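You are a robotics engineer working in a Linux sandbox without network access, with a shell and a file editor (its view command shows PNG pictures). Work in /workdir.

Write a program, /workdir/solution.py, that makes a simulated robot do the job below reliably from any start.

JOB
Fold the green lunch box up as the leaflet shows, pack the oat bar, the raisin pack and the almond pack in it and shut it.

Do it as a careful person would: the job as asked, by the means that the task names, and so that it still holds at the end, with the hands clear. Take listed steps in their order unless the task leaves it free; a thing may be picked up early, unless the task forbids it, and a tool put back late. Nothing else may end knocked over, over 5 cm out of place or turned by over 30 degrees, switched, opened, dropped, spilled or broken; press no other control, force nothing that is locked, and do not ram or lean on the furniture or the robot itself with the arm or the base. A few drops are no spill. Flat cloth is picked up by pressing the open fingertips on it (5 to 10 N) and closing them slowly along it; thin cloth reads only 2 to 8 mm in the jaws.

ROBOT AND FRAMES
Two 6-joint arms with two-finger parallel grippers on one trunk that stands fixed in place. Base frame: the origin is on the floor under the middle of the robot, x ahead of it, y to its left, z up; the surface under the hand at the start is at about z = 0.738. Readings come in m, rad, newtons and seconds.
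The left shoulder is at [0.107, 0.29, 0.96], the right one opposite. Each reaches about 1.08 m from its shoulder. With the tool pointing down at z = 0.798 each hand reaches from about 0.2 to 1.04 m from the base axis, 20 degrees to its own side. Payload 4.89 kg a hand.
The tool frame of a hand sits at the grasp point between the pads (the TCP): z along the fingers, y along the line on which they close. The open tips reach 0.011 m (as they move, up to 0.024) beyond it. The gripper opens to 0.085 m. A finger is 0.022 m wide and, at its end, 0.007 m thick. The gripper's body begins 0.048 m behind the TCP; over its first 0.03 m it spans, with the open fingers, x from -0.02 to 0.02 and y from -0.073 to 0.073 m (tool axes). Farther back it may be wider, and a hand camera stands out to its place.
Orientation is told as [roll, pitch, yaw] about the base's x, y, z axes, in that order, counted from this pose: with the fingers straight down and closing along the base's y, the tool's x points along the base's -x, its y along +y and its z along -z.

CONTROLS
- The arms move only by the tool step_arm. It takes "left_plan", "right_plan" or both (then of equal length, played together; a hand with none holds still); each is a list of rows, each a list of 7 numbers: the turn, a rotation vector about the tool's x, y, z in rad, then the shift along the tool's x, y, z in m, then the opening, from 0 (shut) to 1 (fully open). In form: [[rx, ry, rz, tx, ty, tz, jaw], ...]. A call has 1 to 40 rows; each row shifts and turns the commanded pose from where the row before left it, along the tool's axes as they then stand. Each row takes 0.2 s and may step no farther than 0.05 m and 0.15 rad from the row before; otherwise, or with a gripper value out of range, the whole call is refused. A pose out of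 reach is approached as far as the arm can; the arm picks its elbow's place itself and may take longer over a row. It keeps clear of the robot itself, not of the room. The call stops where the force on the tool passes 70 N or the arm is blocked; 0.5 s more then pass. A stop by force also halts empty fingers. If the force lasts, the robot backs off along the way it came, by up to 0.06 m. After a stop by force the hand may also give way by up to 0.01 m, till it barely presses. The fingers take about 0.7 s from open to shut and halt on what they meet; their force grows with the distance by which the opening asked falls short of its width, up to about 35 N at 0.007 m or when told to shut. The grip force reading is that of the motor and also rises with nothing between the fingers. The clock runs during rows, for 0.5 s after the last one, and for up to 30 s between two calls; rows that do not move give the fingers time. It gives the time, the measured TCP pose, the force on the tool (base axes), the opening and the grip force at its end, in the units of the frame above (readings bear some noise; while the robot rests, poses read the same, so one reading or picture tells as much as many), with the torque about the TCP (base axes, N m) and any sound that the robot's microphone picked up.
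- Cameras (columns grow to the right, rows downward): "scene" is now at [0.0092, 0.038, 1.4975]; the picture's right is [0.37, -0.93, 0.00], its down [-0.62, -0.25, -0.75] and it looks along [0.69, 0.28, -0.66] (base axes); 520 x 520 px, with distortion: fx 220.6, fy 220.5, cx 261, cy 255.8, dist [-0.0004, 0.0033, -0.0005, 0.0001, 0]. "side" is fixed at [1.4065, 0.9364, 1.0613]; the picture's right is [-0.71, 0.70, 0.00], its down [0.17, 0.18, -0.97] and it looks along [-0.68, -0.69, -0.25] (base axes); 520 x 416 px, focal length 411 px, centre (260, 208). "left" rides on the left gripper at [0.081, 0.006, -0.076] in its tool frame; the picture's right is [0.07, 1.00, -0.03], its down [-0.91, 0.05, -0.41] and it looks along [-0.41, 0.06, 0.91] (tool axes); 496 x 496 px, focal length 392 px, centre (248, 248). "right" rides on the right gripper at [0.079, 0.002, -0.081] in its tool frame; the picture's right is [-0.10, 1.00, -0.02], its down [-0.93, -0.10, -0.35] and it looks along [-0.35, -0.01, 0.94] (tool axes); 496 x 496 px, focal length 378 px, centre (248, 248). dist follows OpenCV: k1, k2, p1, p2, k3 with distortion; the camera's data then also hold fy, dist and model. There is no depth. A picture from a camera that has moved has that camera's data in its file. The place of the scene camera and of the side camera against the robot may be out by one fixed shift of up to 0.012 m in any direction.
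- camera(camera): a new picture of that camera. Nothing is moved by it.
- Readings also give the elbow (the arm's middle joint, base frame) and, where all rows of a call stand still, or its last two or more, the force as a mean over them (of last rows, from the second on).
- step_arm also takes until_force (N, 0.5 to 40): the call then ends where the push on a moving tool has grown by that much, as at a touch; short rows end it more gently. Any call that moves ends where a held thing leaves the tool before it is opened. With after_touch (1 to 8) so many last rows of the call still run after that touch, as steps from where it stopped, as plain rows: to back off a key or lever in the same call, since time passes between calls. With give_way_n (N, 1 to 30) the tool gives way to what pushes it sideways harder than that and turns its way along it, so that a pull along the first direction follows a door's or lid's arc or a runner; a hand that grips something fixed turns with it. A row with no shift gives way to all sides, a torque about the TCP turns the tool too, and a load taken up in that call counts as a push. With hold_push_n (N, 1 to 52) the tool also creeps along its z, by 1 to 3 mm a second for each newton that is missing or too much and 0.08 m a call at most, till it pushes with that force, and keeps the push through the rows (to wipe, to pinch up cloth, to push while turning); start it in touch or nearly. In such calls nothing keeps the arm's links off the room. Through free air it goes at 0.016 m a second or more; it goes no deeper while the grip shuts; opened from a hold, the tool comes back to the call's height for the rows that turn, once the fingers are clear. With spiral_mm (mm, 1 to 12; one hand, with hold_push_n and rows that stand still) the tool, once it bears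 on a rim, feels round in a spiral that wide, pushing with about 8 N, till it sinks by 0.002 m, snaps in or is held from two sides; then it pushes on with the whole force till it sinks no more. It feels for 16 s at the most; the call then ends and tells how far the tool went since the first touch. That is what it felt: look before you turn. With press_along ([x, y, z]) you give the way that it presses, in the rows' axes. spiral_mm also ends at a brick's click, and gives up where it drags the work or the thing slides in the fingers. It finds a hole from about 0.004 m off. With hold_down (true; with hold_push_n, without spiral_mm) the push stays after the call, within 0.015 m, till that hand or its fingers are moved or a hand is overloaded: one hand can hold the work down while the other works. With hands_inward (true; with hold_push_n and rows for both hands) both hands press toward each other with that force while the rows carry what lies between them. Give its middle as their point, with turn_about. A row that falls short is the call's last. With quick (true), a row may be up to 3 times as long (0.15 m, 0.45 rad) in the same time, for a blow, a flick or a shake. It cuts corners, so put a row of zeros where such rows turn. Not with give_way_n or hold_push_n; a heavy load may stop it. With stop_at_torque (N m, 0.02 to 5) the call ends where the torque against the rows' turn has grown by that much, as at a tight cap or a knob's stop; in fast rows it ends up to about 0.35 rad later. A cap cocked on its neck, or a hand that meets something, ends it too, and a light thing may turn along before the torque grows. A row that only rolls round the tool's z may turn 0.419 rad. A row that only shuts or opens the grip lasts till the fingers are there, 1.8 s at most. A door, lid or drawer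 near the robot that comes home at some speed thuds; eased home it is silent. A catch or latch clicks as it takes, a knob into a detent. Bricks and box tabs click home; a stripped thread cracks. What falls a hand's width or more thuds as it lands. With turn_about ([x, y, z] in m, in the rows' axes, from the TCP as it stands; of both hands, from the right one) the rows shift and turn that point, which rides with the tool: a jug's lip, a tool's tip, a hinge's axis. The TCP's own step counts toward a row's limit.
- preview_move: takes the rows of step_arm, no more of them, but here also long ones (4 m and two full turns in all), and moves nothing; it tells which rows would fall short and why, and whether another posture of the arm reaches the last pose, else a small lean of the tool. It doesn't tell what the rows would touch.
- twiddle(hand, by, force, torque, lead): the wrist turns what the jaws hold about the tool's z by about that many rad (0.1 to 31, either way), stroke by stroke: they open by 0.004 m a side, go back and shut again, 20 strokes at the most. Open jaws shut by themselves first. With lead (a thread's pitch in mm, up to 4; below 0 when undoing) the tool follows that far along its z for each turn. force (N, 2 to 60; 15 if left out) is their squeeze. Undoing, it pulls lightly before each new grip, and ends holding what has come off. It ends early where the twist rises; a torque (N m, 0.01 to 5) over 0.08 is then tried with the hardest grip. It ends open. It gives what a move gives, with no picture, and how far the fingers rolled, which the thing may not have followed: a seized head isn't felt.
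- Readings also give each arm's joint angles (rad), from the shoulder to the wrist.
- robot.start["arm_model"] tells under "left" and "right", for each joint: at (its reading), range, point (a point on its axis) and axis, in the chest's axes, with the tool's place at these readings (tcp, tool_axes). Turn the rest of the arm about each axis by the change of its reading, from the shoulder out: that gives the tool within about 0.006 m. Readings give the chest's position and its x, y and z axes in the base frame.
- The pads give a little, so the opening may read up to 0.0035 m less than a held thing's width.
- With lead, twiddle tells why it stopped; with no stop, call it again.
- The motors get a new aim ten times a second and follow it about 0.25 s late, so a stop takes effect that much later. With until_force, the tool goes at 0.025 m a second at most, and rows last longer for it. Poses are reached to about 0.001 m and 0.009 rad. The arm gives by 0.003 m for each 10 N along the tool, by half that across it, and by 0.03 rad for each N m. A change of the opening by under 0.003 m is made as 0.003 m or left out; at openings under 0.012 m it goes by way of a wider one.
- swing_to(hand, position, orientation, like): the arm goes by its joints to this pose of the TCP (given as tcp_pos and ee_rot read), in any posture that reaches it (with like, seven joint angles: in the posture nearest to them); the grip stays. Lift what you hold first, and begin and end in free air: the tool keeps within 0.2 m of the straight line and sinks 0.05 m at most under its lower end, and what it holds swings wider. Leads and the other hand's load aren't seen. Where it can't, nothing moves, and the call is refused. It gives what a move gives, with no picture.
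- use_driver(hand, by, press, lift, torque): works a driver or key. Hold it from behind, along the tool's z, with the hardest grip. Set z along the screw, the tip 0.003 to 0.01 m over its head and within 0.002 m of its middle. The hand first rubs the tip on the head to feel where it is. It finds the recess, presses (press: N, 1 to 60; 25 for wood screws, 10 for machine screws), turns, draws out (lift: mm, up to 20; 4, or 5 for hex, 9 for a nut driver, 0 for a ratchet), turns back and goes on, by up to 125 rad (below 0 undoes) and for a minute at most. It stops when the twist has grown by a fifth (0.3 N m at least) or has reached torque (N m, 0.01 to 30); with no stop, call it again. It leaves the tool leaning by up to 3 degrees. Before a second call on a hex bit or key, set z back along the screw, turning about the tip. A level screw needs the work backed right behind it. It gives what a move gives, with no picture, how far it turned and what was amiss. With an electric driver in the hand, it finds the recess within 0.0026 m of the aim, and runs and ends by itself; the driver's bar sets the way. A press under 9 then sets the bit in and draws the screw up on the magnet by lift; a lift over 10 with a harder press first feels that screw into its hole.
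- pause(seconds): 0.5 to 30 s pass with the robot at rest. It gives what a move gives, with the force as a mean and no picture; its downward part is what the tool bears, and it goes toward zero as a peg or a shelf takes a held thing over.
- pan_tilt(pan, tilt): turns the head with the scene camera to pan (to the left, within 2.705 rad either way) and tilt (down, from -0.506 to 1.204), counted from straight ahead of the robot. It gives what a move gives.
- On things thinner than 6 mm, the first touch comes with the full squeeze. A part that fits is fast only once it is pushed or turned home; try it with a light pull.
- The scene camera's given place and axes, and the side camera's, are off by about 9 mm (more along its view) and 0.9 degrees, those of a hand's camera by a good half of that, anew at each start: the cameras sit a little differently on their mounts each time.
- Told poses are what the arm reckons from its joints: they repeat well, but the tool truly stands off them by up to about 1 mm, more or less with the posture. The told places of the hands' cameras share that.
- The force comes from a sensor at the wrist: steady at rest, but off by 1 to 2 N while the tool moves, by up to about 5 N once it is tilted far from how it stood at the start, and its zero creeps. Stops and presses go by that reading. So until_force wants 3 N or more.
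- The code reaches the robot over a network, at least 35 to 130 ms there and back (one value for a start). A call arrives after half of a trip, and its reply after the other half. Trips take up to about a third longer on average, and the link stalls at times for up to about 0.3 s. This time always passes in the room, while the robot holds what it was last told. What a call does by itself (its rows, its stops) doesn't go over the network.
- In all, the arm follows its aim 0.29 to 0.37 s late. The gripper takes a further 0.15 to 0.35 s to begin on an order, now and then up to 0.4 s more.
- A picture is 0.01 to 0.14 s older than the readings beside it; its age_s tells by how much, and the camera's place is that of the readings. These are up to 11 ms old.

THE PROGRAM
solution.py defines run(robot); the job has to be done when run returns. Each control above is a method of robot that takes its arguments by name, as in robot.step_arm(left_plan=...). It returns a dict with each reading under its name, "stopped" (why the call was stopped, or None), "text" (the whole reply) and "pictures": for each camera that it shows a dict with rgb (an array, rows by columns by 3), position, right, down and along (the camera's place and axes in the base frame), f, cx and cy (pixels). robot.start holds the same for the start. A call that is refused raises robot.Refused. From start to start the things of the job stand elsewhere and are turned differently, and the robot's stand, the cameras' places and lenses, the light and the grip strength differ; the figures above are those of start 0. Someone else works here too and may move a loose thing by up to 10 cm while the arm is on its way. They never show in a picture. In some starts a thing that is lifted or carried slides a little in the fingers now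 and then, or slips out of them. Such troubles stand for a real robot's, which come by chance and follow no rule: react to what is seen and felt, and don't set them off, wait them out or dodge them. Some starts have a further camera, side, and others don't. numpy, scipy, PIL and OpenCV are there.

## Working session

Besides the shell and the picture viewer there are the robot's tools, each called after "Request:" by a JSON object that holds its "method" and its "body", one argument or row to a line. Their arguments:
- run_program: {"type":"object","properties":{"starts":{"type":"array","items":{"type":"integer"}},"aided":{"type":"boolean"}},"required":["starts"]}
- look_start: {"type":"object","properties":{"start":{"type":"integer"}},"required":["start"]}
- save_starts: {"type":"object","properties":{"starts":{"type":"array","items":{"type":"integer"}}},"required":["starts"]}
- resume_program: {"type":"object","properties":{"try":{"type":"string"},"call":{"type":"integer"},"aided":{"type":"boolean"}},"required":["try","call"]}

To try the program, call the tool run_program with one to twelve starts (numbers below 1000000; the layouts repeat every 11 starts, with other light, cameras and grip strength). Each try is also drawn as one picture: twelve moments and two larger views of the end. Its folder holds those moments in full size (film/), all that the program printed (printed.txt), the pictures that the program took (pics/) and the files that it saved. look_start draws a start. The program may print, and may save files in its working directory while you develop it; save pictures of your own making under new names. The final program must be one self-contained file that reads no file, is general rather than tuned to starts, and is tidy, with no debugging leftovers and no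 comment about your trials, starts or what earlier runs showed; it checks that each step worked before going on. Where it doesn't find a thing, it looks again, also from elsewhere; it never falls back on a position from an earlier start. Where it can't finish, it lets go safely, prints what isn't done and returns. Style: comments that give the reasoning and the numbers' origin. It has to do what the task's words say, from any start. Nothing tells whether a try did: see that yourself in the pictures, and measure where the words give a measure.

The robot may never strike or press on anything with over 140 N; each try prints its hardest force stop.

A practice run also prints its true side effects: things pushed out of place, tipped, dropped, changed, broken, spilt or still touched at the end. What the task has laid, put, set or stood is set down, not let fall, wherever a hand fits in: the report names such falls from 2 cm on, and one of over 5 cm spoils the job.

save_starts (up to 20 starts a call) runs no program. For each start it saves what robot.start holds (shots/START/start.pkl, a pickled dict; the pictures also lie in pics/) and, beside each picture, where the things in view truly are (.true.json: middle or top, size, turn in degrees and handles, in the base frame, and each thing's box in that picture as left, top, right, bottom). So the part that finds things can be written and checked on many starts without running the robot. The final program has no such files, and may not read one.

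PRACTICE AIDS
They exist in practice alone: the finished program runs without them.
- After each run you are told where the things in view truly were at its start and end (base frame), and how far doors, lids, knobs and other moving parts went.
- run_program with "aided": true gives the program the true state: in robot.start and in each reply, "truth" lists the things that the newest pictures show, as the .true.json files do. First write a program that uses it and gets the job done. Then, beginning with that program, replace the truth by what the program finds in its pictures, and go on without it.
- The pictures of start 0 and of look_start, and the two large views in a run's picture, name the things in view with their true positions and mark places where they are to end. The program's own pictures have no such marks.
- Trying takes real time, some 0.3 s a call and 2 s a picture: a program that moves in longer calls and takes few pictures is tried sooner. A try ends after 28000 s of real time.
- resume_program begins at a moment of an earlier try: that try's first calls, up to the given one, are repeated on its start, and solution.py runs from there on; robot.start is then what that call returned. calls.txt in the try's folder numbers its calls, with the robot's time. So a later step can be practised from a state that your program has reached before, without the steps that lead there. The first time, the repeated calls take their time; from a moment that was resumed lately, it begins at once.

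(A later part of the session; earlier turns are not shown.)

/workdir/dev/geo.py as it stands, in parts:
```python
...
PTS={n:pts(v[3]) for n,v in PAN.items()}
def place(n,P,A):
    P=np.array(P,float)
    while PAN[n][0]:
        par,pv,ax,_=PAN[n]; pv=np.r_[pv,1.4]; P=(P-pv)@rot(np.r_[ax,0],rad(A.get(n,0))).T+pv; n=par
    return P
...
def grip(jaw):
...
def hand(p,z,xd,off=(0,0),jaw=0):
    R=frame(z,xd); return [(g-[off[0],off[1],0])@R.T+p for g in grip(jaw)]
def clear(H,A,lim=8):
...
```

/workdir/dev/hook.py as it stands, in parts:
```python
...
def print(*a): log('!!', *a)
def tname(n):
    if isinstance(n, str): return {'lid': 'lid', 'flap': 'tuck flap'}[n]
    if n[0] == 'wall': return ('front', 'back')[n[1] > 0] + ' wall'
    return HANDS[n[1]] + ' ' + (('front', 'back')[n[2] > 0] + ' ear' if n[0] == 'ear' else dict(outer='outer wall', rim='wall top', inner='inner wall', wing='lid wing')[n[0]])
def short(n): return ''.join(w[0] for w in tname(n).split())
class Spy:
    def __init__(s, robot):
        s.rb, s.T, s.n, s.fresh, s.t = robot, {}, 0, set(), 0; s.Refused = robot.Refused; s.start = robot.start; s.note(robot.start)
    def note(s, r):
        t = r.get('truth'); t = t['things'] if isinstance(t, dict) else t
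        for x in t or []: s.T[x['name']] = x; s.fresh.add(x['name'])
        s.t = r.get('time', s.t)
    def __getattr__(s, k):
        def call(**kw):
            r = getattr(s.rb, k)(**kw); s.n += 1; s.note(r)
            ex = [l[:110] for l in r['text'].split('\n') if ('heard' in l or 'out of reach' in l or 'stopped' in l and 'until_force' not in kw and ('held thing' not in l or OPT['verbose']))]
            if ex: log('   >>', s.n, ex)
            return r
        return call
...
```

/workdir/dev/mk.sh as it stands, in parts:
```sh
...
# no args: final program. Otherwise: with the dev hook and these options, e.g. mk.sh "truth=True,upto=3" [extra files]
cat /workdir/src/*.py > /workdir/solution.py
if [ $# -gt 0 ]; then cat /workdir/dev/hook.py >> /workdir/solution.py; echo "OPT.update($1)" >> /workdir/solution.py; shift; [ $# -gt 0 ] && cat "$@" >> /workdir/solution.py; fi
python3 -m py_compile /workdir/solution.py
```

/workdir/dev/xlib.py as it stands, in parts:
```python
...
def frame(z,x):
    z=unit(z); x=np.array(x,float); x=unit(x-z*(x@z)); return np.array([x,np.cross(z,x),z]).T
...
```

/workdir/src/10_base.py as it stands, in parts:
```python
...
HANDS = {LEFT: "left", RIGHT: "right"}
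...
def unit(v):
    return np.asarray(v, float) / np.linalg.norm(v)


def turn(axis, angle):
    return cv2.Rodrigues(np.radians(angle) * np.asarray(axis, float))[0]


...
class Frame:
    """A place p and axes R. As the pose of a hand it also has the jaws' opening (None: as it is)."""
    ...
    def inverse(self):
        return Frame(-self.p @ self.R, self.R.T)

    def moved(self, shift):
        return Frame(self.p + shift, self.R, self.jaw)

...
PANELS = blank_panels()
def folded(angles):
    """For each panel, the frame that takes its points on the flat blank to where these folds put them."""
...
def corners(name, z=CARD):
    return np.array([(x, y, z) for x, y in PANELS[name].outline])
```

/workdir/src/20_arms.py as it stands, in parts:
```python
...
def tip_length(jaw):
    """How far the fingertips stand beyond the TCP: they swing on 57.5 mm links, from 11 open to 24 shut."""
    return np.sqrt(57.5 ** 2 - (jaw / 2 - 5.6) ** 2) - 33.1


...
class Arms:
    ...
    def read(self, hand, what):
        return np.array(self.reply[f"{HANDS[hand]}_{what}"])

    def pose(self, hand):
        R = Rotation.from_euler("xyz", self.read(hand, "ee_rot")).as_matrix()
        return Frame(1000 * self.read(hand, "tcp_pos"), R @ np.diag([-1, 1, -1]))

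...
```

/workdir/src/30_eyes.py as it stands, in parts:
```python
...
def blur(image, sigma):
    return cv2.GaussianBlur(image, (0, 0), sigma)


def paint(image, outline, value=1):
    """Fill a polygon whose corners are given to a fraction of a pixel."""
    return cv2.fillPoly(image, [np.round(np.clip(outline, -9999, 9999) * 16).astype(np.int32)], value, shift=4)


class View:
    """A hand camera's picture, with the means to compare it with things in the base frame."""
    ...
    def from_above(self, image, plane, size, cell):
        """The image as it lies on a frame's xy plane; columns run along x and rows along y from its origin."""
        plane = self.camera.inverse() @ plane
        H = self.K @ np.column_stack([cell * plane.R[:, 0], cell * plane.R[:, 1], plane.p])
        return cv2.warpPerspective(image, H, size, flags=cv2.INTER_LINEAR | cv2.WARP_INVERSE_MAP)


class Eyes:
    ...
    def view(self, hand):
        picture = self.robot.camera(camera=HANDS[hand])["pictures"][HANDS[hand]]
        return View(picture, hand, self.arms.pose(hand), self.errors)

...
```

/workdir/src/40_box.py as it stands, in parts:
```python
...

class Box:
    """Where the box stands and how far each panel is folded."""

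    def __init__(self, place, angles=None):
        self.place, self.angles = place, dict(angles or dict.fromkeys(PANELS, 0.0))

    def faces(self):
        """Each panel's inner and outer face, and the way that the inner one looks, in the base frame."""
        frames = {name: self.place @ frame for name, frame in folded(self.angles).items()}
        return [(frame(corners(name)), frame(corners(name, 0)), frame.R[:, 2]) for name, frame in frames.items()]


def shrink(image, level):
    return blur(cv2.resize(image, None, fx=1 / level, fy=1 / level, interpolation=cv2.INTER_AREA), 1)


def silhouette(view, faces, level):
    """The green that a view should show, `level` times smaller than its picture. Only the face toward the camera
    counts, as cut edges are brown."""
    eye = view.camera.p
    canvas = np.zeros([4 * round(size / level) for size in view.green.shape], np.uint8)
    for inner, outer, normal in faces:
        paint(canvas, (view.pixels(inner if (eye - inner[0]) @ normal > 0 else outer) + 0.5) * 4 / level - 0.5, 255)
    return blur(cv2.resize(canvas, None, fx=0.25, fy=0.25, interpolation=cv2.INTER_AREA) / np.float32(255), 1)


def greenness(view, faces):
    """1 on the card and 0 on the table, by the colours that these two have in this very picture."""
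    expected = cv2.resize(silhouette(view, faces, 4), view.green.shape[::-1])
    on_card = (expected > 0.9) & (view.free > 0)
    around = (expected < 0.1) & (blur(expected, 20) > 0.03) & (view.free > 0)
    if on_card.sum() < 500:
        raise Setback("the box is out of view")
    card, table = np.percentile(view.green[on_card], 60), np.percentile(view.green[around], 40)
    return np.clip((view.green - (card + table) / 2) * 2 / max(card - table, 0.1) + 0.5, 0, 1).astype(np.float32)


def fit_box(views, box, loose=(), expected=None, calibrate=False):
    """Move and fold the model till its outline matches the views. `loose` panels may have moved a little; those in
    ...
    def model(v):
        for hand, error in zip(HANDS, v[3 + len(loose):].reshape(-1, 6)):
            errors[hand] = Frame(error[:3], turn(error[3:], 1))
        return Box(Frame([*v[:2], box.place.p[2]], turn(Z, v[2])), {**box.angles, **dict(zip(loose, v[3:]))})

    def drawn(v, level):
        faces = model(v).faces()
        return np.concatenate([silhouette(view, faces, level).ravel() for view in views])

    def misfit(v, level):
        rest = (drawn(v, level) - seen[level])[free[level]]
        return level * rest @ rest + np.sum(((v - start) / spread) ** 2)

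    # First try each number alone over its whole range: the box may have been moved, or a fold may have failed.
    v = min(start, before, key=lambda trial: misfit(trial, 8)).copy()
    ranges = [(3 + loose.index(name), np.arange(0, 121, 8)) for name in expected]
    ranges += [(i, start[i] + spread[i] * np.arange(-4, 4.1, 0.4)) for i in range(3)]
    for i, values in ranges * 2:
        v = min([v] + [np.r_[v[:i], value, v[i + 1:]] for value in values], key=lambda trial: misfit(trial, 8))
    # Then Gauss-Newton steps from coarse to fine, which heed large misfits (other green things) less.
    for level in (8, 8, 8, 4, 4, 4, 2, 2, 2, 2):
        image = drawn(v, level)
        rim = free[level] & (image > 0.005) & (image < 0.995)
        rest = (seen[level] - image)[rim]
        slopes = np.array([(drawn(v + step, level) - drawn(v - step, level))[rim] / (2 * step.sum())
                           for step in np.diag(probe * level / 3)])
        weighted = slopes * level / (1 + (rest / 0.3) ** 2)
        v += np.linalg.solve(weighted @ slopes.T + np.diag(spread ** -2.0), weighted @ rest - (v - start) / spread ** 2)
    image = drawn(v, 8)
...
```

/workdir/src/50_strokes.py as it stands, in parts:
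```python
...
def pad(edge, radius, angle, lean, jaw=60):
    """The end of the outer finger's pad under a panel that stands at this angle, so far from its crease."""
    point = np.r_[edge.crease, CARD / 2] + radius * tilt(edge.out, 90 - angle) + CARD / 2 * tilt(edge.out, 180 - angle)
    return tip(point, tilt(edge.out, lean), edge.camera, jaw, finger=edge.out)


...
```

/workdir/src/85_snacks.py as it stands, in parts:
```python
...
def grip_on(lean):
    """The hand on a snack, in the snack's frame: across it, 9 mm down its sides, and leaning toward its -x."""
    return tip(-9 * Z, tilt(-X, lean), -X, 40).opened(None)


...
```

View /tmp/o.png

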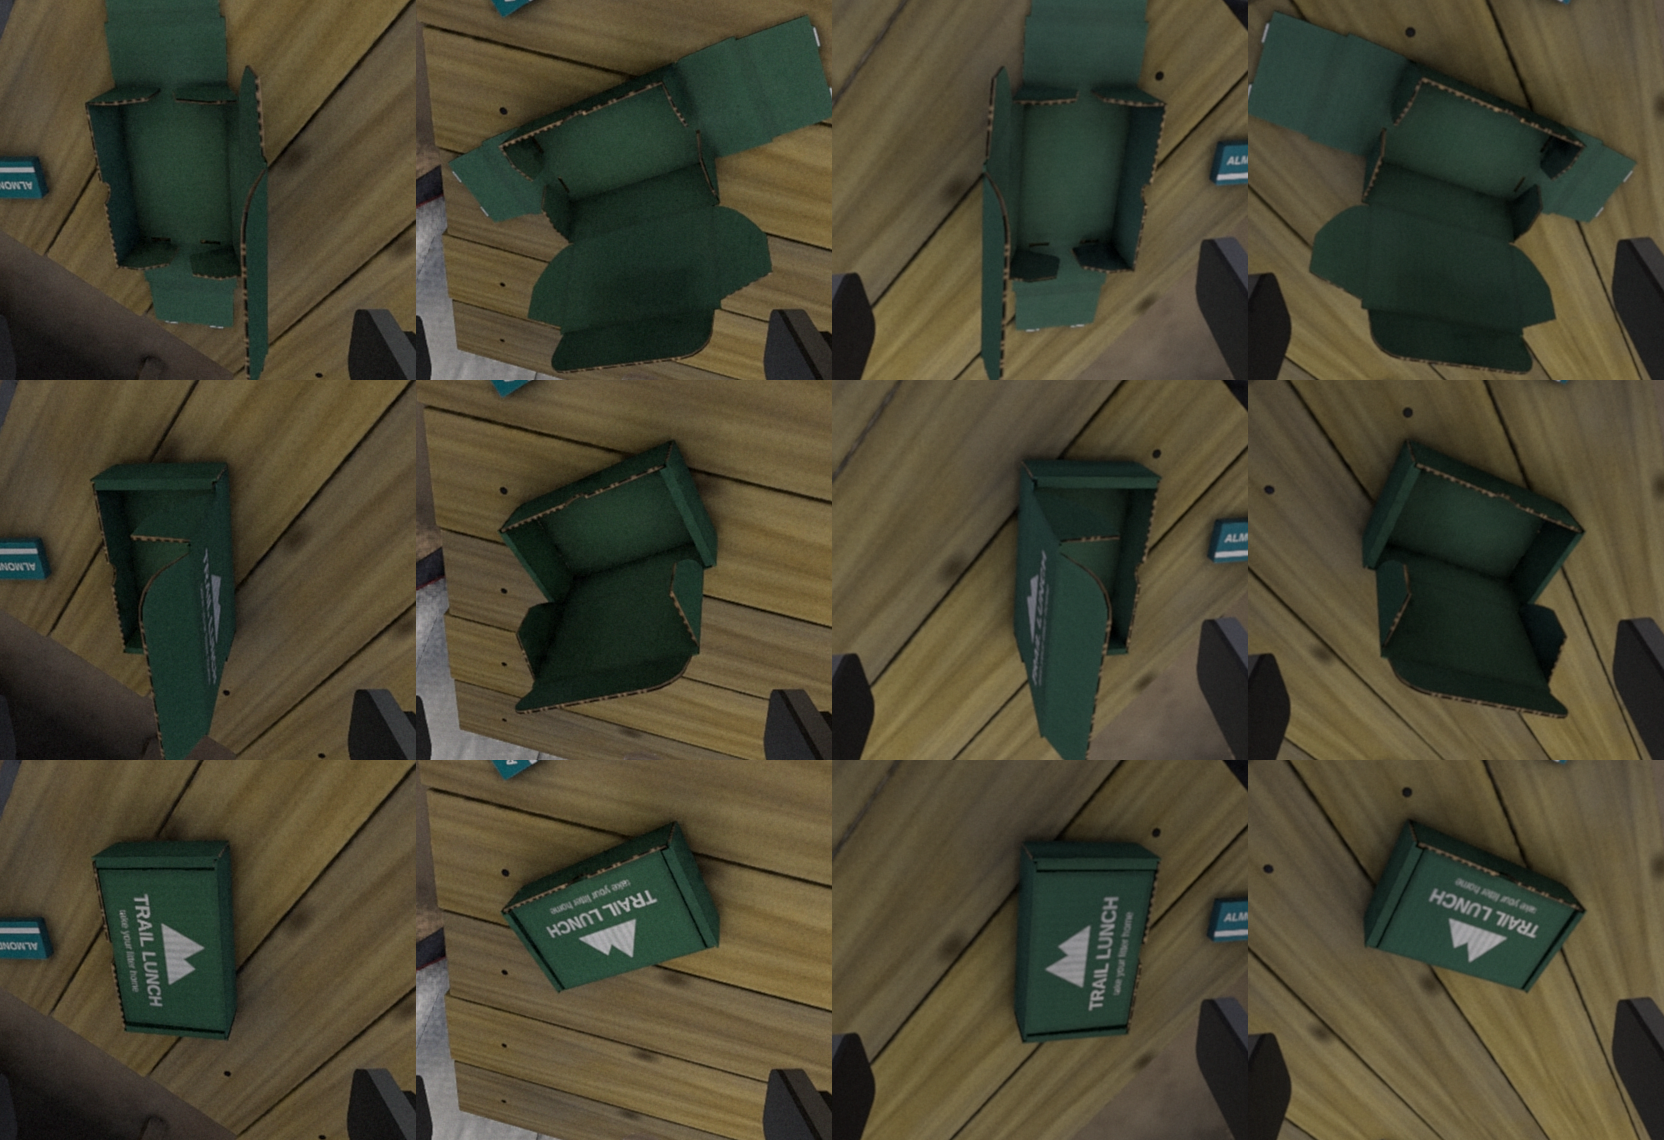

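```bash
cd /workdir && cat > dev/load.py <<'E'
import sys,glob,time,pickle
for f in sorted(glob.glob('/workdir/src/*.py')): exec(open(f).read())
np.set_printoptions(precision=1,suppress=True,linewidth=200)
h_=open('/workdir/dev/hook.py').read(); exec(h_[h_.index('def tname'):h_.index('class Spy')])
def mkviews(raws,er=None):
    er={h:Frame(*e) for h,e in er.items()} if er else {h:Frame() for h in HANDS}
    return [View({**p,'rgb':cv2.imdecode(p['png'],1)},h,Frame(*t),er) for p,h,t in raws]
def mkbox(b): return Box(Frame(b[0],turn(Z,b[1])),b[2])
E
cat > dev/test_fit.py <<'E'
exec(open('/workdir/dev/load.py').read())
# usage: test_fit.py run_dir [n ...]  (with n: draws these fits)
D=pickle.load(open(sys.argv[1]+'/fits.pkl','rb')); N=list(map(int,sys.argv[2:])); R=[]
for d in D:
    if (d['n'] not in N) if N else (len(d['views'])!=4): continue
    V=mkviews(d['views'],d['errors']); t0=time.time(); b0=mkbox(d['box'])
    loose=[n for n,p in PANELS.items() if len(V)==4 and p.parent and (n in d['loose'] or p.parent in d['loose'])]
    b,q=fit_box(V,b0,loose,d['expected'],d['calibrate']); t=mkbox(d['true'] or d['got']); e=t.place.inverse()@b.place
    print(d['n'],f'{time.time()-t0:.0f}s q{q:.2f}',e.p[:2],' '.join(f"{short(n)}={b.angles[n]:.0f}/{t.angles[n]:.0f}" for n in PANELS if abs(b.angles[n]-t.angles[n])>3 or n in (d['expected'] or {})))
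    if N: R+=[np.hstack([np.exp(v.log)[...,::-1].clip(0,255) for v in V]),np.hstack([255*cv2.resize(np.dstack([silhouette(v,b.faces(),2),*[shrink(greenness(v,b0.faces()),2)]*2]),v.green.shape[::-1])*v.free[...,None] for v in V])]
if R: W=max(r.shape[1] for r in R); cv2.imwrite('/tmp/o.png',cv2.resize(np.vstack([np.pad(r,((0,0),(0,W-r.shape[1]),(0,0))) for r in R]),None,fx=.7,fy=.7,interpolation=cv2.INTER_AREA))
E
python3 - <<'E'
p='/workdir/src/40_box.py'; s=open(p).read()
a=s.index('class Box'); b=s.index('def shrink')
s=s[:a]+'''def panel_faces(name):
    """A flat panel's faces as (corners, normal, green): its two printed sides and the brown edges that are cut."""
    top, bottom = corners(name), corners(name, 0)
    creases = [panel for other, panel in PANELS.items() if panel.parent and name in (other, panel.parent)]
    faces = []
    for i in range(len(top)):
        ends = top[[i - 1, i]]
        if not any(np.allclose(ends @ panel.out, panel.crease) for panel in creases):
            normal = unit(np.cross(ends[1] - ends[0], Z))
            faces.append((np.vstack([ends, bottom[[i, i - 1]]]), normal * np.sign(normal @ (top[i] - top.mean(0))), 0))
    return faces + [(top, Z, 1), (bottom, -Z, 1)]


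FACES = {name: panel_faces(name) for name in PANELS}


class Box:
    """Where the box stands and how far each panel is folded."""

    def __init__(self, place, angles=None):
        self.place, self.angles = place, dict(angles or dict.fromkeys(PANELS, 0.0))

    def faces(self):
        return {name: self.place @ frame for name, frame in folded(self.angles).items()}


'''+s[b:]
a=s.index('def silhouette'); b=s.index('def greenness')
s=s[:a]+'''def silhouette(view, frames, level):
    """The green that a view should show, `level` times smaller than its picture. Far and low panels are painted
    first, so that the near and high ones cover them."""
    camera = view.camera
    lens = view.K * [[4 / level], [4 / level], [1]] + np.outer([1, 1, 0], Z) * (2 / level - 0.5)
    canvas = np.zeros([4 * round(size / level) for size in view.green.shape], np.uint8)
    middles = {name: frame(FACES[name][-1][0].mean(0)) for name, frame in frames.items()}
    for name in sorted(frames, key=lambda name: np.linalg.norm(middles[name] - camera.p) - 3 * middles[name][2]):
        seen_from = frames[name].inverse() @ camera
        to_picture = seen_from.R @ lens.T
        for points, normal, green in FACES[name]:
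            if (seen_from.p - points[0]) @ normal > 0:
                rays = (points - seen_from.p) @ to_picture
                paint(canvas, rays[:, :2] / np.maximum(rays[:, 2:], 1), 255 * green)
    return blur(cv2.resize(canvas, None, fx=0.25, fy=0.25, interpolation=cv2.INTER_AREA) / np.float32(255), 1)


'''+s[b:]
open(p,'w').write(s)
E
python3 dev/test_fit.py runs/038_start1
```

```text
141 1s q0.98 [0.7 0.5] tf=3/4
165 1s q0.98 [0.1 0.1] tf=23/26
190 2s q0.97 [-0.1  0.6] bw=69/70 l=6/4
213 2s q0.96 [0.2 0.7] bw=86/88
236 2s q0.96 [0.6 0.2] fw=22/23
259 2s q0.94 [-0.1  0.7] fw=85/84
282 2s q0.95 [-0.1  0.5] l=9/4 tf=29/25 lfe=93/90 lbe=90/87 rbe=-8/-11
304 2s q0.95 [0.5 0.4] lfe=95/90 rfe=95/90 rbe=90/88
328 3s q0.95 [-0.1  0.7] lfe=94/90 lbe=91/87 lwt=2/7 liw=20/15 rfe=94/90 rbe=91/88
350 3s q0.95 [-0.1  0.6] lfe=96/90 lbe=92/87 low=36/38 liw=19/15 rfe=95/90 rbe=91/88
373 3s q0.95 [0.2 0.7] lbe=92/87 lwt=11/7 rfe=94/90 rbe=91/88 rwt=5/7 riw=18/16
394 3s q0.94 [0.2 0.3] lbe=93/87 liw=21/15 rfe=95/90 rbe=92/88 row=36/37 rwt=3/7 riw=22/16
420 3s q0.87 [0.1 0.5] bw=84/88 tf=19/25 lfe=104/90 lbe=83/90 low=90/90 lwt=90/81 liw=90/98 llw=10/0 rbe=91/87 rlw=10/0
442 3s q0.93 [0.  0.6] lfe=93/90 lbe=86/90 rfe=93/90 rbe=94/90 row=90/90 rwt=90/81 riw=90/98
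463 3s q0.93 [0.1 0.8] l=-6/-1 tf=28/24 lfe=94/90 lbe=93/90 lwt=75/81 llw=98/96
483 3s q0.92 [0.5 0.7] bw=94/89 l=-9/-1 tf=29/24 lbe=86/90 rfe=95/90 rlw=98/95
504 3s q0.91 [0.2 0.9] bw=94/89 l=-5/2 tf=67/65 lfe=86/90 llw=100/96 rlw=100/95
530 3s q0.84 [-0.1  0.9] l=99/91 tf=100/89 llw=92/96 rfe=84/90
```

```bash
cd /workdir && python3 - <<'E'
exec(open('/workdir/dev/load.py').read())
d=pickle.load(open('runs/038_start1/fits.pkl','rb'))[-1]; V=mkviews(d['views'],d['errors']); b=mkbox(d['got']); b.angles.update({'lid':90,('wall',1):90})
F=b.faces()['lid']@Frame([-100,90,0]); o=[]
for v in V[:2]:
    i=(v.from_above(np.exp(v.log),F,(600,450),1/3)[...,::-1]*1.6).clip(0,255).astype('uint8').copy()
    for x in range(-80,81,20): cv2.putText(i,str(x),(3*(x+100)-8,12),0,.35,(0,255,255)); [cv2.circle(i,(3*(x+100),3*(y-90)),1,(0,0,255),-1) for y in range(100,240,10)]
    for y in range(100,240,10): cv2.putText(i,str(y),(0,3*(y-90)+3),0,.35,(0,255,255))
    o.append(i)
cv2.imwrite('/tmp/o.png',np.hstack(o))
E
```

```text
(no output)
```

View /tmp/o.png

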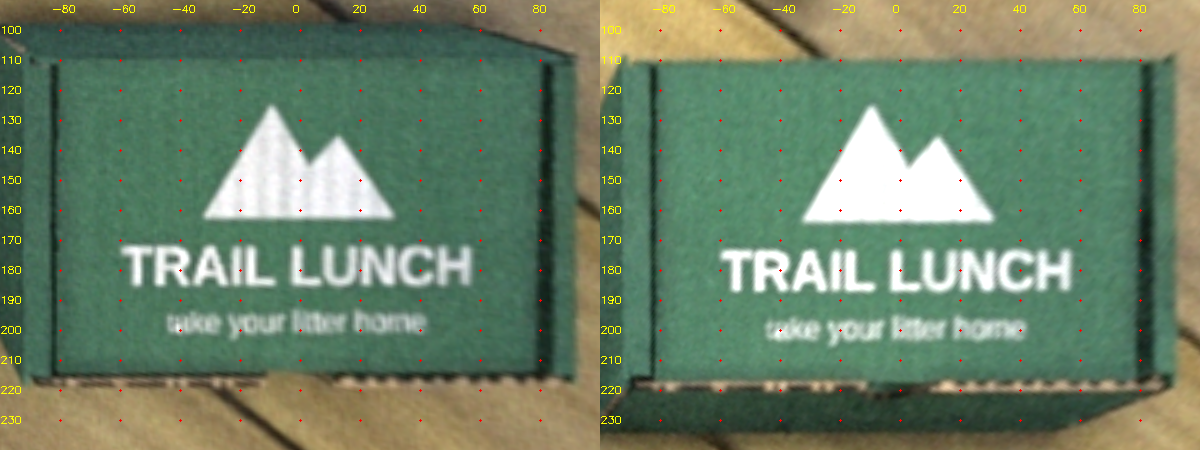

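```bash
cd /workdir && python3 - <<'E'
p='/workdir/src/40_box.py'; s=open(p).read()
s=s.replace('''FACES = {name: panel_faces(name) for name in PANELS}
''','''FACES = {name: panel_faces(name) for name in PANELS}
# The lid's outside bears two white peaks, and a title that is half white.
FACES["lid"] += [(np.array([(x, y, 0) for x, y in outline]), -Z, green) for outline, green in
                 [([(-32, 163), (-10, 125), (3, 145), (12, 136), (31, 163)], 0),
                  ([(-59, 173), (57, 173), (57, 186), (-59, 186)], 0.4)]]
''')
s=s.replace("middles = {name: frame(FACES[name][-1][0].mean(0)) for name, frame in frames.items()}","middles = {name: frame(corners(name).mean(0)) for name, frame in frames.items()}")
s=s.replace("def faces(self):","def frames(self):").replace(".faces()",".frames()").replace("def greenness(view, faces)","def greenness(view, frames)").replace("silhouette(view, faces,","silhouette(view, frames,").replace("        faces = model(v)","        frames = model(v)")
open(p,'w').write(s)
E
sed -i 's/\.faces()/.frames()/g' dev/test_fit.py; python3 dev/test_fit.py runs/038_start1 | tail -6; sed -n '41,70p' dev/geo.py
```

```text
420 3s q0.87 [0.3 0.5] bw=85/88 tf=20/25 lfe=84/90 lbe=84/90 low=90/90 lwt=90/81 liw=90/98 llw=10/0 rbe=93/87 rlw=11/0
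442 3s q0.93 [-0.1  0.7] lbe=83/90 lwt=76/81 row=90/90 rwt=90/81 riw=90/98
463 3s q0.93 [0.3 0.8] lfe=101/90 lbe=84/90 lwt=78/81 llw=97/96 rbe=84/90
483 3s q0.93 [0.4 0.8] bw=95/89 l=-10/-1 tf=29/24 lfe=96/90 lwt=77/80 llw=99/96 rfe=86/90 rlw=98/95
504 2s q0.91 [0.1 0.8] bw=95/89 l=-7/2 tf=67/65 lbe=86/90 lwt=74/80 llw=100/96 rwt=77/81 rlw=100/95
530 2s q0.84 [-0.   0.9] l=99/91 tf=97/89 lbe=84/90 llw=93/96 rfe=93/90 rbe=94/90 rlw=91/95
        t=np.vstack([t,t*[1,-1,1]]); r=np.vstack(r); r=np.vstack([r,r*[1,-1,1]])
        a=np.linspace(0,2*np.pi,60); cyl=[np.c_[(38 if s<L else 42)*np.cos(a),42*np.sin(a),a*0+s] for s in np.arange(L-66,L+150,5)]
        cam=slab([(-22,re+70),(22,re+70),(22,re+110),(-22,re+110)],30,5)+[75,0,0]
        _G[jaw]=(t*[1,1,-1],np.vstack([r,*cyl,cam])*[1,1,-1])
    return _G[jaw]
def hand(p,z,xd,off=(0,0),jaw=0):
    R=frame(z,xd); return [(g-[off[0],off[1],0])@R.T+p for g in grip(jaw)]
def clear(H,A,lim=8):
    o=[]
    for tag,g in zip(('tip','body'),H):
        T=cKDTree(g[g[:,2]<260])
        for n in PAN:
            d=T.query(place(n,PTS[n],A),distance_upper_bound=lim+1.4)[0].min()-1.4
            if d<lim: o.append(f'{tag}:{n}={d:.0f}')
    if H[1][:,2].min()<lim: o.append('table=%.0f'%H[1][:,2].min())
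    return ' '.join(o)
def hh(H,G): return round(cKDTree(np.vstack(H)).query(np.vstack(G))[0].min())
```

```bash
cd /workdir; python3 dev/test_fit.py runs/038_start1 420 483 530
```

```text
420 4s q0.87 [0.3 0.5] bw=85/88 tf=20/25 lfe=84/90 lbe=84/90 low=90/90 lwt=90/81 liw=90/98 llw=10/0 rbe=93/87 rlw=11/0
483 3s q0.93 [0.4 0.8] bw=95/89 l=-10/-1 tf=29/24 lfe=96/90 lwt=77/80 llw=99/96 rfe=86/90 rlw=98/95
530 3s q0.84 [-0.   0.9] l=99/91 tf=97/89 lbe=84/90 llw=93/96 rfe=93/90 rbe=94/90 rlw=91/95[ WARN:0@11.110] global loadsave.cpp:1063 imwrite_ Unsupported depth image for selected encoder is fallbacked to CV_8U.
```

View /tmp/o.png

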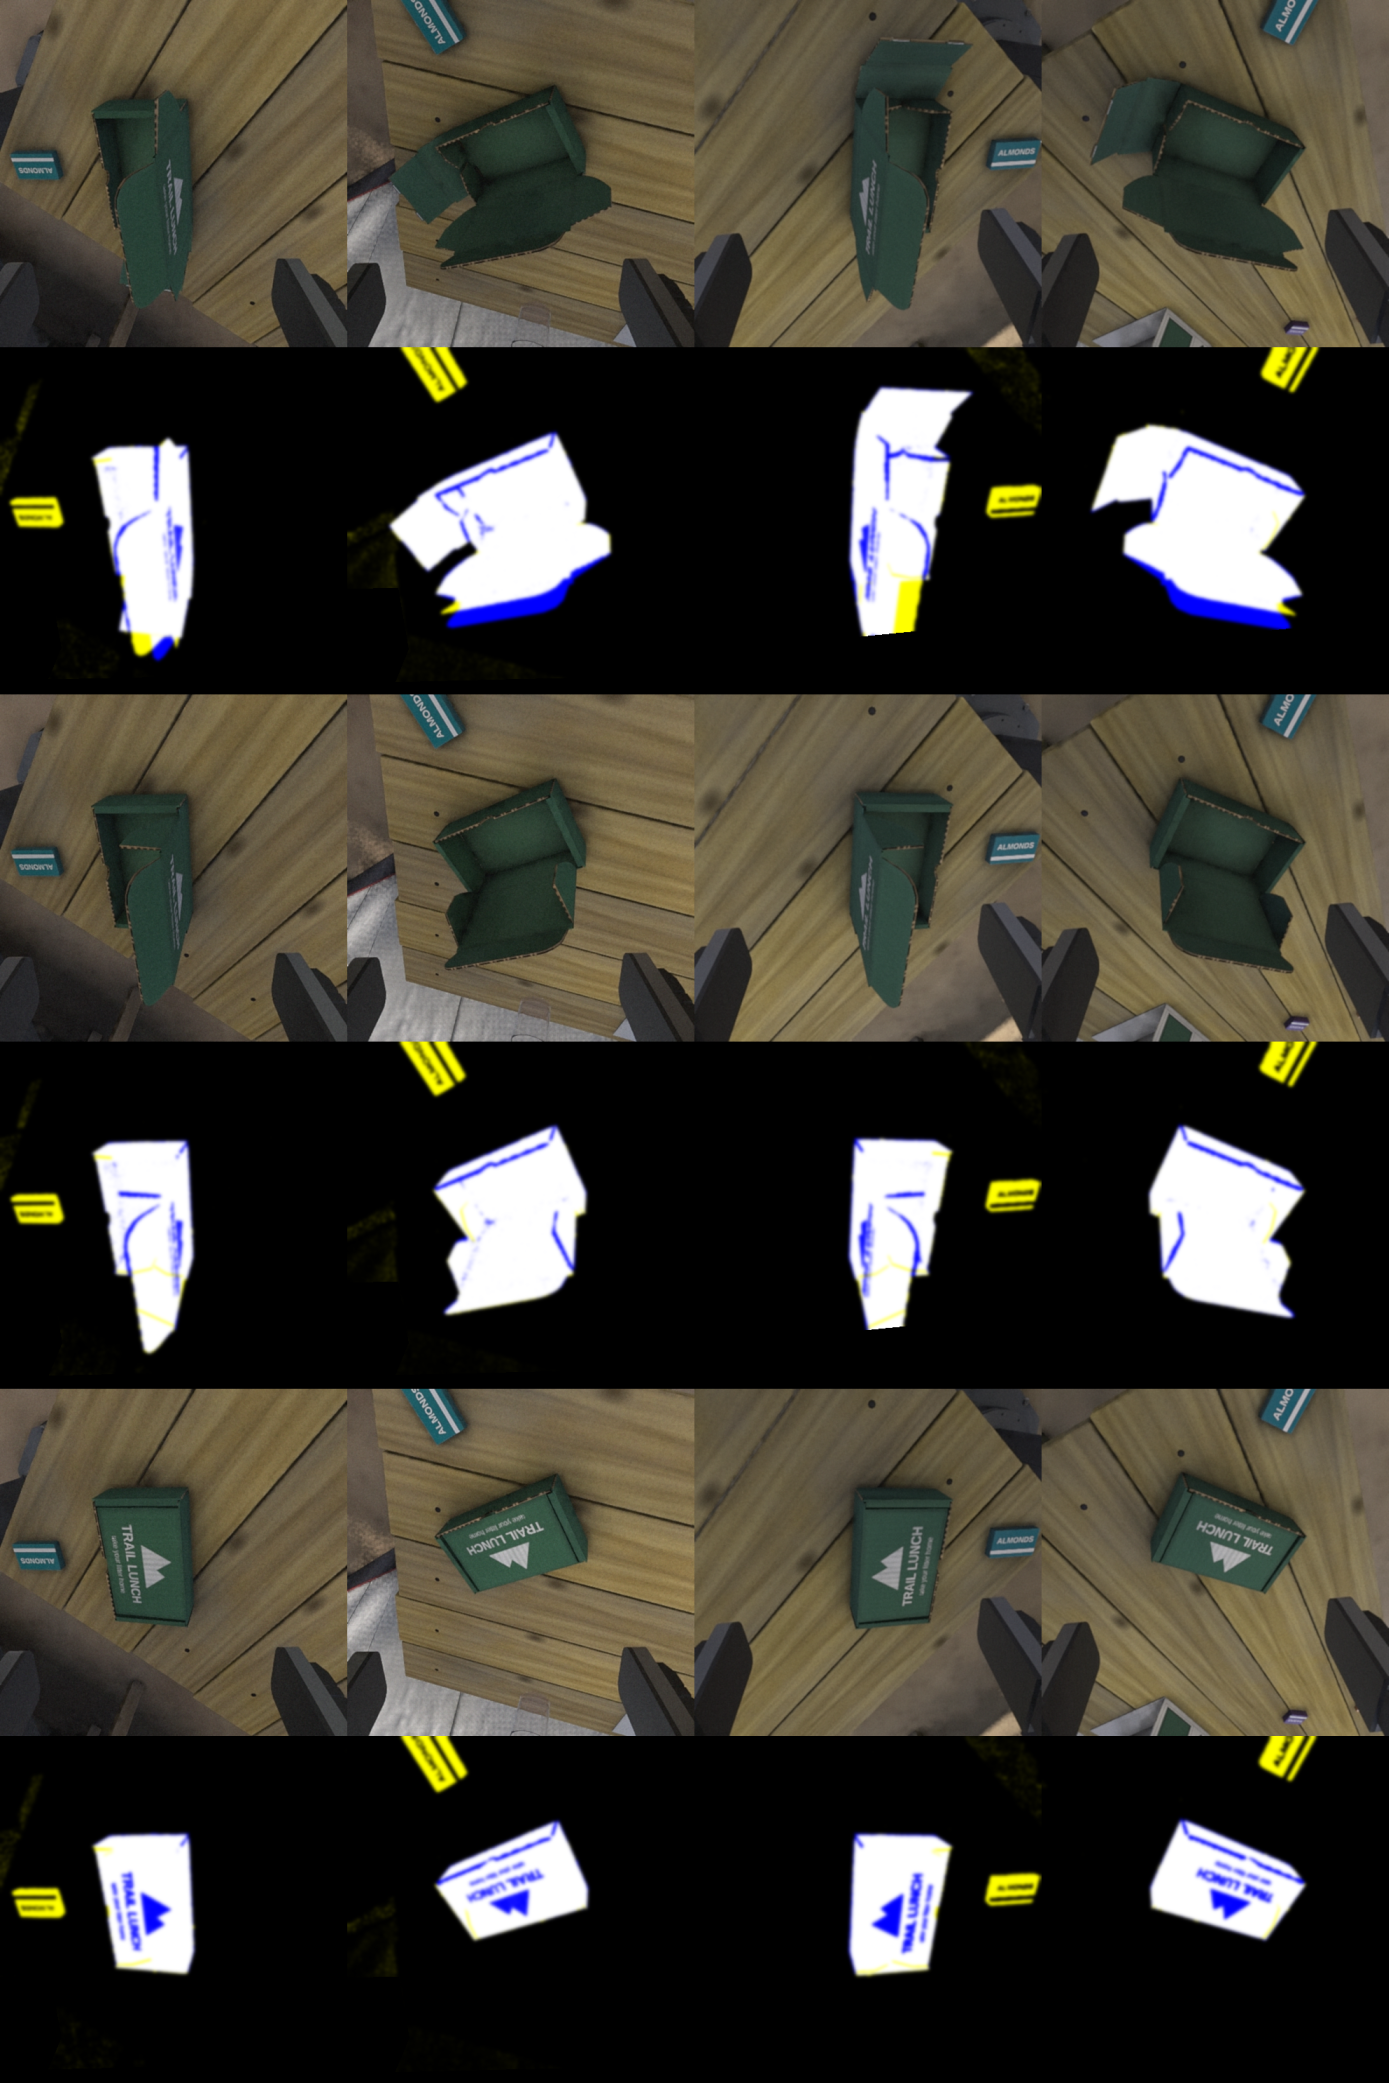

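```bash
cd /workdir && python3 - <<'E'
p='/workdir/src/40_box.py'; s=open(p).read()
s=s.replace("key=lambda name: np.linalg.norm(middles[name] - camera.p) - 3 * middles[name][2])","key=lambda name: middles[name][2] - np.linalg.norm(middles[name] - camera.p))")
s=s.replace('''    ranges = [(3 + loose.index(name), np.arange(0, 121, 8)) for name in expected]
    ranges += [(i, start[i] + spread[i] * np.arange(-4, 4.1, 0.4)) for i in range(3)]
''','''    ranges = [(i, start[i] + spread[i] * np.arange(-4, 4.1, 0.4)) for i in range(3)]
    ranges += [(i, np.arange(0, 121, 6) if name in expected else start[i] + np.arange(-24, 25, 6))
               for i, name in enumerate(loose, 3)]
''').replace("for i, values in ranges * 2:","for i, values in ranges[:3] + ranges * 2:").replace("for level in (8, 8, 8, 4, 4, 4, 2, 2, 2, 2):","for level in np.repeat([8, 4, 2], 4):")
open(p,'w').write(s)
E
python3 dev/test_fit.py runs/038_start1 | tail -13
cat > /tmp/c.py <<'E'
import sys; sys.path.insert(0,'/workdir/dev')
import geo
exec(open('/workdir/dev/load.py').read())
def chk(pose,jaw,l):
    A=dict.fromkeys(geo.PAN,90); A.update(l=l,tf=65,llw=97,rlw=97)
    p=pose(Z*tip_length(jaw)); return geo.clear(geo.hand(p,pose.R[:,2],pose.R[:,0],jaw=round(jaw/85,2)),A,10)
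g=grip_on(22)
for l in(0,10):
  for nm,F,w in(('alm',Frame([32,2,22],turn(Y,-9)@turn(Z,90)),45),('oat',Frame([0,1,37],turn(X,7)@turn(Z,150)),36)):
    print(l,nm,'|'.join(chk((F@g).moved(d),j,l) for d,j in(([0,0,0],w+12),([0,-8,30],w),([0,-8,55],w),([0,-42,75],w),([60,-45,75],w),([110,-45,75],w))))
E
python3 /tmp/c.py
```

```text
259 4s q0.96 [-0.2  0.7] fw=84/84
282 4s q0.97 [-0.2  0.7] lfe=91/90 lbe=88/87
304 4s q0.97 [0.5 0.4] l=8/4 rfe=90/90 rbe=88/88
328 4s q0.97 [-0.1  0.7] lwt=4/7 liw=18/15
350 4s q0.97 [-0.2  0.6] low=36/38
373 5s q0.96 [-0.   0.8] lwt=11/7 rwt=7/7 riw=17/16
394 5s q0.96 [0.2 0.4] lwt=14/7 liw=11/15 row=36/37 riw=20/16
420 5s q0.95 [0.  0.5] lfe=95/90 lbe=94/90 low=91/90 lwt=88/81 liw=98/98
442 5s q0.96 [-0.  1.] lbe=93/90 rfe=93/90 row=90/90 rwt=90/81 riw=85/98
463 5s q0.95 [0.3 1. ] lfe=95/90 lbe=93/90 liw=91/98 llw=97/96 rfe=97/90 rbe=94/90 rwt=72/81
483 5s q0.95 [0.3 0.8] l=-6/-1 tf=28/24 lwt=86/80 rwt=85/81 riw=102/98 rlw=96/95
504 5s q0.94 [0.  0.8] tf=66/65 lfe=95/90 lwt=89/80 rfe=94/90 riw=103/98
530 5s q0.93 [0.4 1. ] l=90/91 tf=88/89 lwt=89/80 liw=91/99 rfe=94/90 rwt=87/81
0 alm tip:floor=3 tip:riw=9 body:rfe=6 body:row=7 body:rwt=2 body:riw=1|||||
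0 oat tip:fw=7 body:fw=-1 body:rlw=-1|body:tf=9 body:rlw=0|body:tf=-1|||
10 alm tip:floor=3 tip:riw=9 body:tf=9 body:rfe=6 body:row=7 body:rwt=2 body:riw=1|body:tf=5 body:rlw=9|tip:rlw=8 body:tf=-1 body:rlw=5|||
10 oat tip:fw=7 body:fw=-1 body:l=1 body:tf=-1 body:rlw=-1|body:l=4 body:tf=-1 body:rlw=1|body:l=5 body:tf=-1|body:tf=-1||
```

```bash
cd /workdir && cat > /tmp/c.py <<'E'
import sys,itertools; sys.path.insert(0,'/workdir/dev')
import geo
from scipy.spatial import cKDTree
exec(open('/workdir/dev/load.py').read())
G={j:np.vstack(geo.grip(round(j/85,2)))[::7]+Z*tip_length(j) for j in(36,48)}
P=np.array([(x,y,z) for x in np.linspace(-48.5,48.5,9) for y in(-18,18) for z in(0,-17)])
for l in(3,-12):
  A=dict.fromkeys(geo.PAN,90); A.update(l=l,tf=65,llw=97,rlw=97); T=cKDTree(np.vstack([geo.place(n,geo.PTS[n],A) for n in geo.PAN if n!='floor'])); R=[]
  for yaw,roll,lean,x,y in itertools.product((110,120,135,150,165,180),(0,7,14),(10,16,22),(-24,-12,0),(-6,0,3)):
    F=Frame([x,y,36],turn(X,roll)@turn(Z,yaw)); F=F.moved(Z*(19-F(P)[:,2].min())); g=F@grip_on(lean)
    c=[T.query(np.vstack([g(G[j]),F(P)])+d,distance_upper_bound=20)[0].min()-1.4 for d,j in(([0,0,0],48),([0,-2,22],36),([0,-3,42],36))]
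    R.append((round(min(c),1),yaw,roll,lean,x,y,np.round(c)))
  for roll in(0,7,14):
    for r in sorted([r for r in R if r[2]==roll],key=lambda r:-r[0])[:3]: print(l,*r)
E
python3 /tmp/c.py
```

```text
3 2.4 110 0 22 -24 -6 [2. 4. 6.]
3 2.4 110 0 22 -12 -6 [2. 4. 6.]
3 2.4 110 0 22 0 -6 [2. 4. 6.]
3 0.0 110 7 10 -24 -6 [0. 2. 2.]
3 0.0 110 7 10 -12 -6 [0. 2. 2.]
3 0.0 110 7 10 0 -6 [0. 2. 2.]
3 0.1 135 14 22 -24 -6 [0. 0. 2.]
3 0.1 135 14 22 -12 -6 [0. 0. 3.]
3 0.1 135 14 22 0 -6 [0. 0. 4.]
-12 6.6 150 0 16 -24 3 [7. 8. 7.]
-12 6.6 150 0 16 -12 3 [ 7. 12.  7.]
-12 6.3 150 0 16 0 3 [6. 7. 7.]
-12 3.9 135 7 10 -24 0 [4. 4. 7.]
-12 3.9 135 7 10 -12 0 [4. 4. 7.]
-12 3.9 135 7 10 0 0 [4. 4. 7.]
-12 3.4 150 14 10 -24 3 [3. 8. 3.]
-12 3.4 150 14 10 -12 3 [3. 9. 3.]
-12 3.4 150 14 10 0 3 [3. 9. 3.]
```

```bash
cd /workdir && sed -i 's/for l in(3,-12)/for l in(-8,-15,-24)/; s/(110,120,135,150,165,180),(0,7,14),(10,16,22),(-24,-12,0),(-6,0,3)/(150,158,166,180),(0,4,8),(12,16,22),(-6,),(-9,-5,-1,3)/; s/for roll in(0,7,14)/for roll in(150,158,166,180)/; s/r\[2\]==roll/r[1]==roll/; s/\[:3\]: print/[:2]: print/' /tmp/c.py && python3 /tmp/c.py
```

```text
-8 3.8 150 0 16 -6 -1 [4. 9. 4.]
-8 3.8 150 0 22 -6 3 [4. 5. 7.]
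-8 2.9 158 0 22 -6 3 [3. 5. 3.]
-8 1.9 158 4 22 -6 3 [ 2. 10.  2.]
-8 1.3 166 0 22 -6 -1 [1. 2. 2.]
-8 0.7 166 0 12 -6 -9 [1. 4. 1.]
-8 -0.2 180 4 22 -6 -9 [-0.  5.  0.]
-8 -0.5 180 0 22 -6 -9 [-0. -0.  1.]
-15 6.7 150 0 12 -6 3 [ 7. 12.  8.]
-15 6.7 150 4 12 -6 3 [ 7. 11.  8.]
-15 5.4 158 0 12 -6 -1 [ 5. 15.  8.]
-15 4.9 158 0 16 -6 3 [ 5. 15.  7.]
-15 4.7 166 0 12 -6 -1 [ 5. 12.  5.]
-15 4.7 166 0 16 -6 -1 [ 5. 14.  7.]
-15 4.1 180 0 16 -6 -5 [4. 8. 5.]
-15 4.0 180 0 12 -6 -5 [5. 8. 4.]
-24 8.5 150 0 12 -6 3 [ 8. 12. 13.]
-24 6.7 150 4 12 -6 3 [ 7. 11. 15.]
-24 6.8 158 0 16 -6 3 [ 7. 17. 18.]
-24 6.6 158 0 12 -6 3 [ 7. 17. 17.]
-24 6.5 166 4 12 -6 3 [ 7. inf 15.]
-24 6.2 166 0 12 -6 -1 [ 6. 17. 17.]
-24 6.1 180 8 12 -6 3 [ 6. inf 15.]
-24 6.0 180 4 12 -6 3 [ 6. 16. 12.]
```

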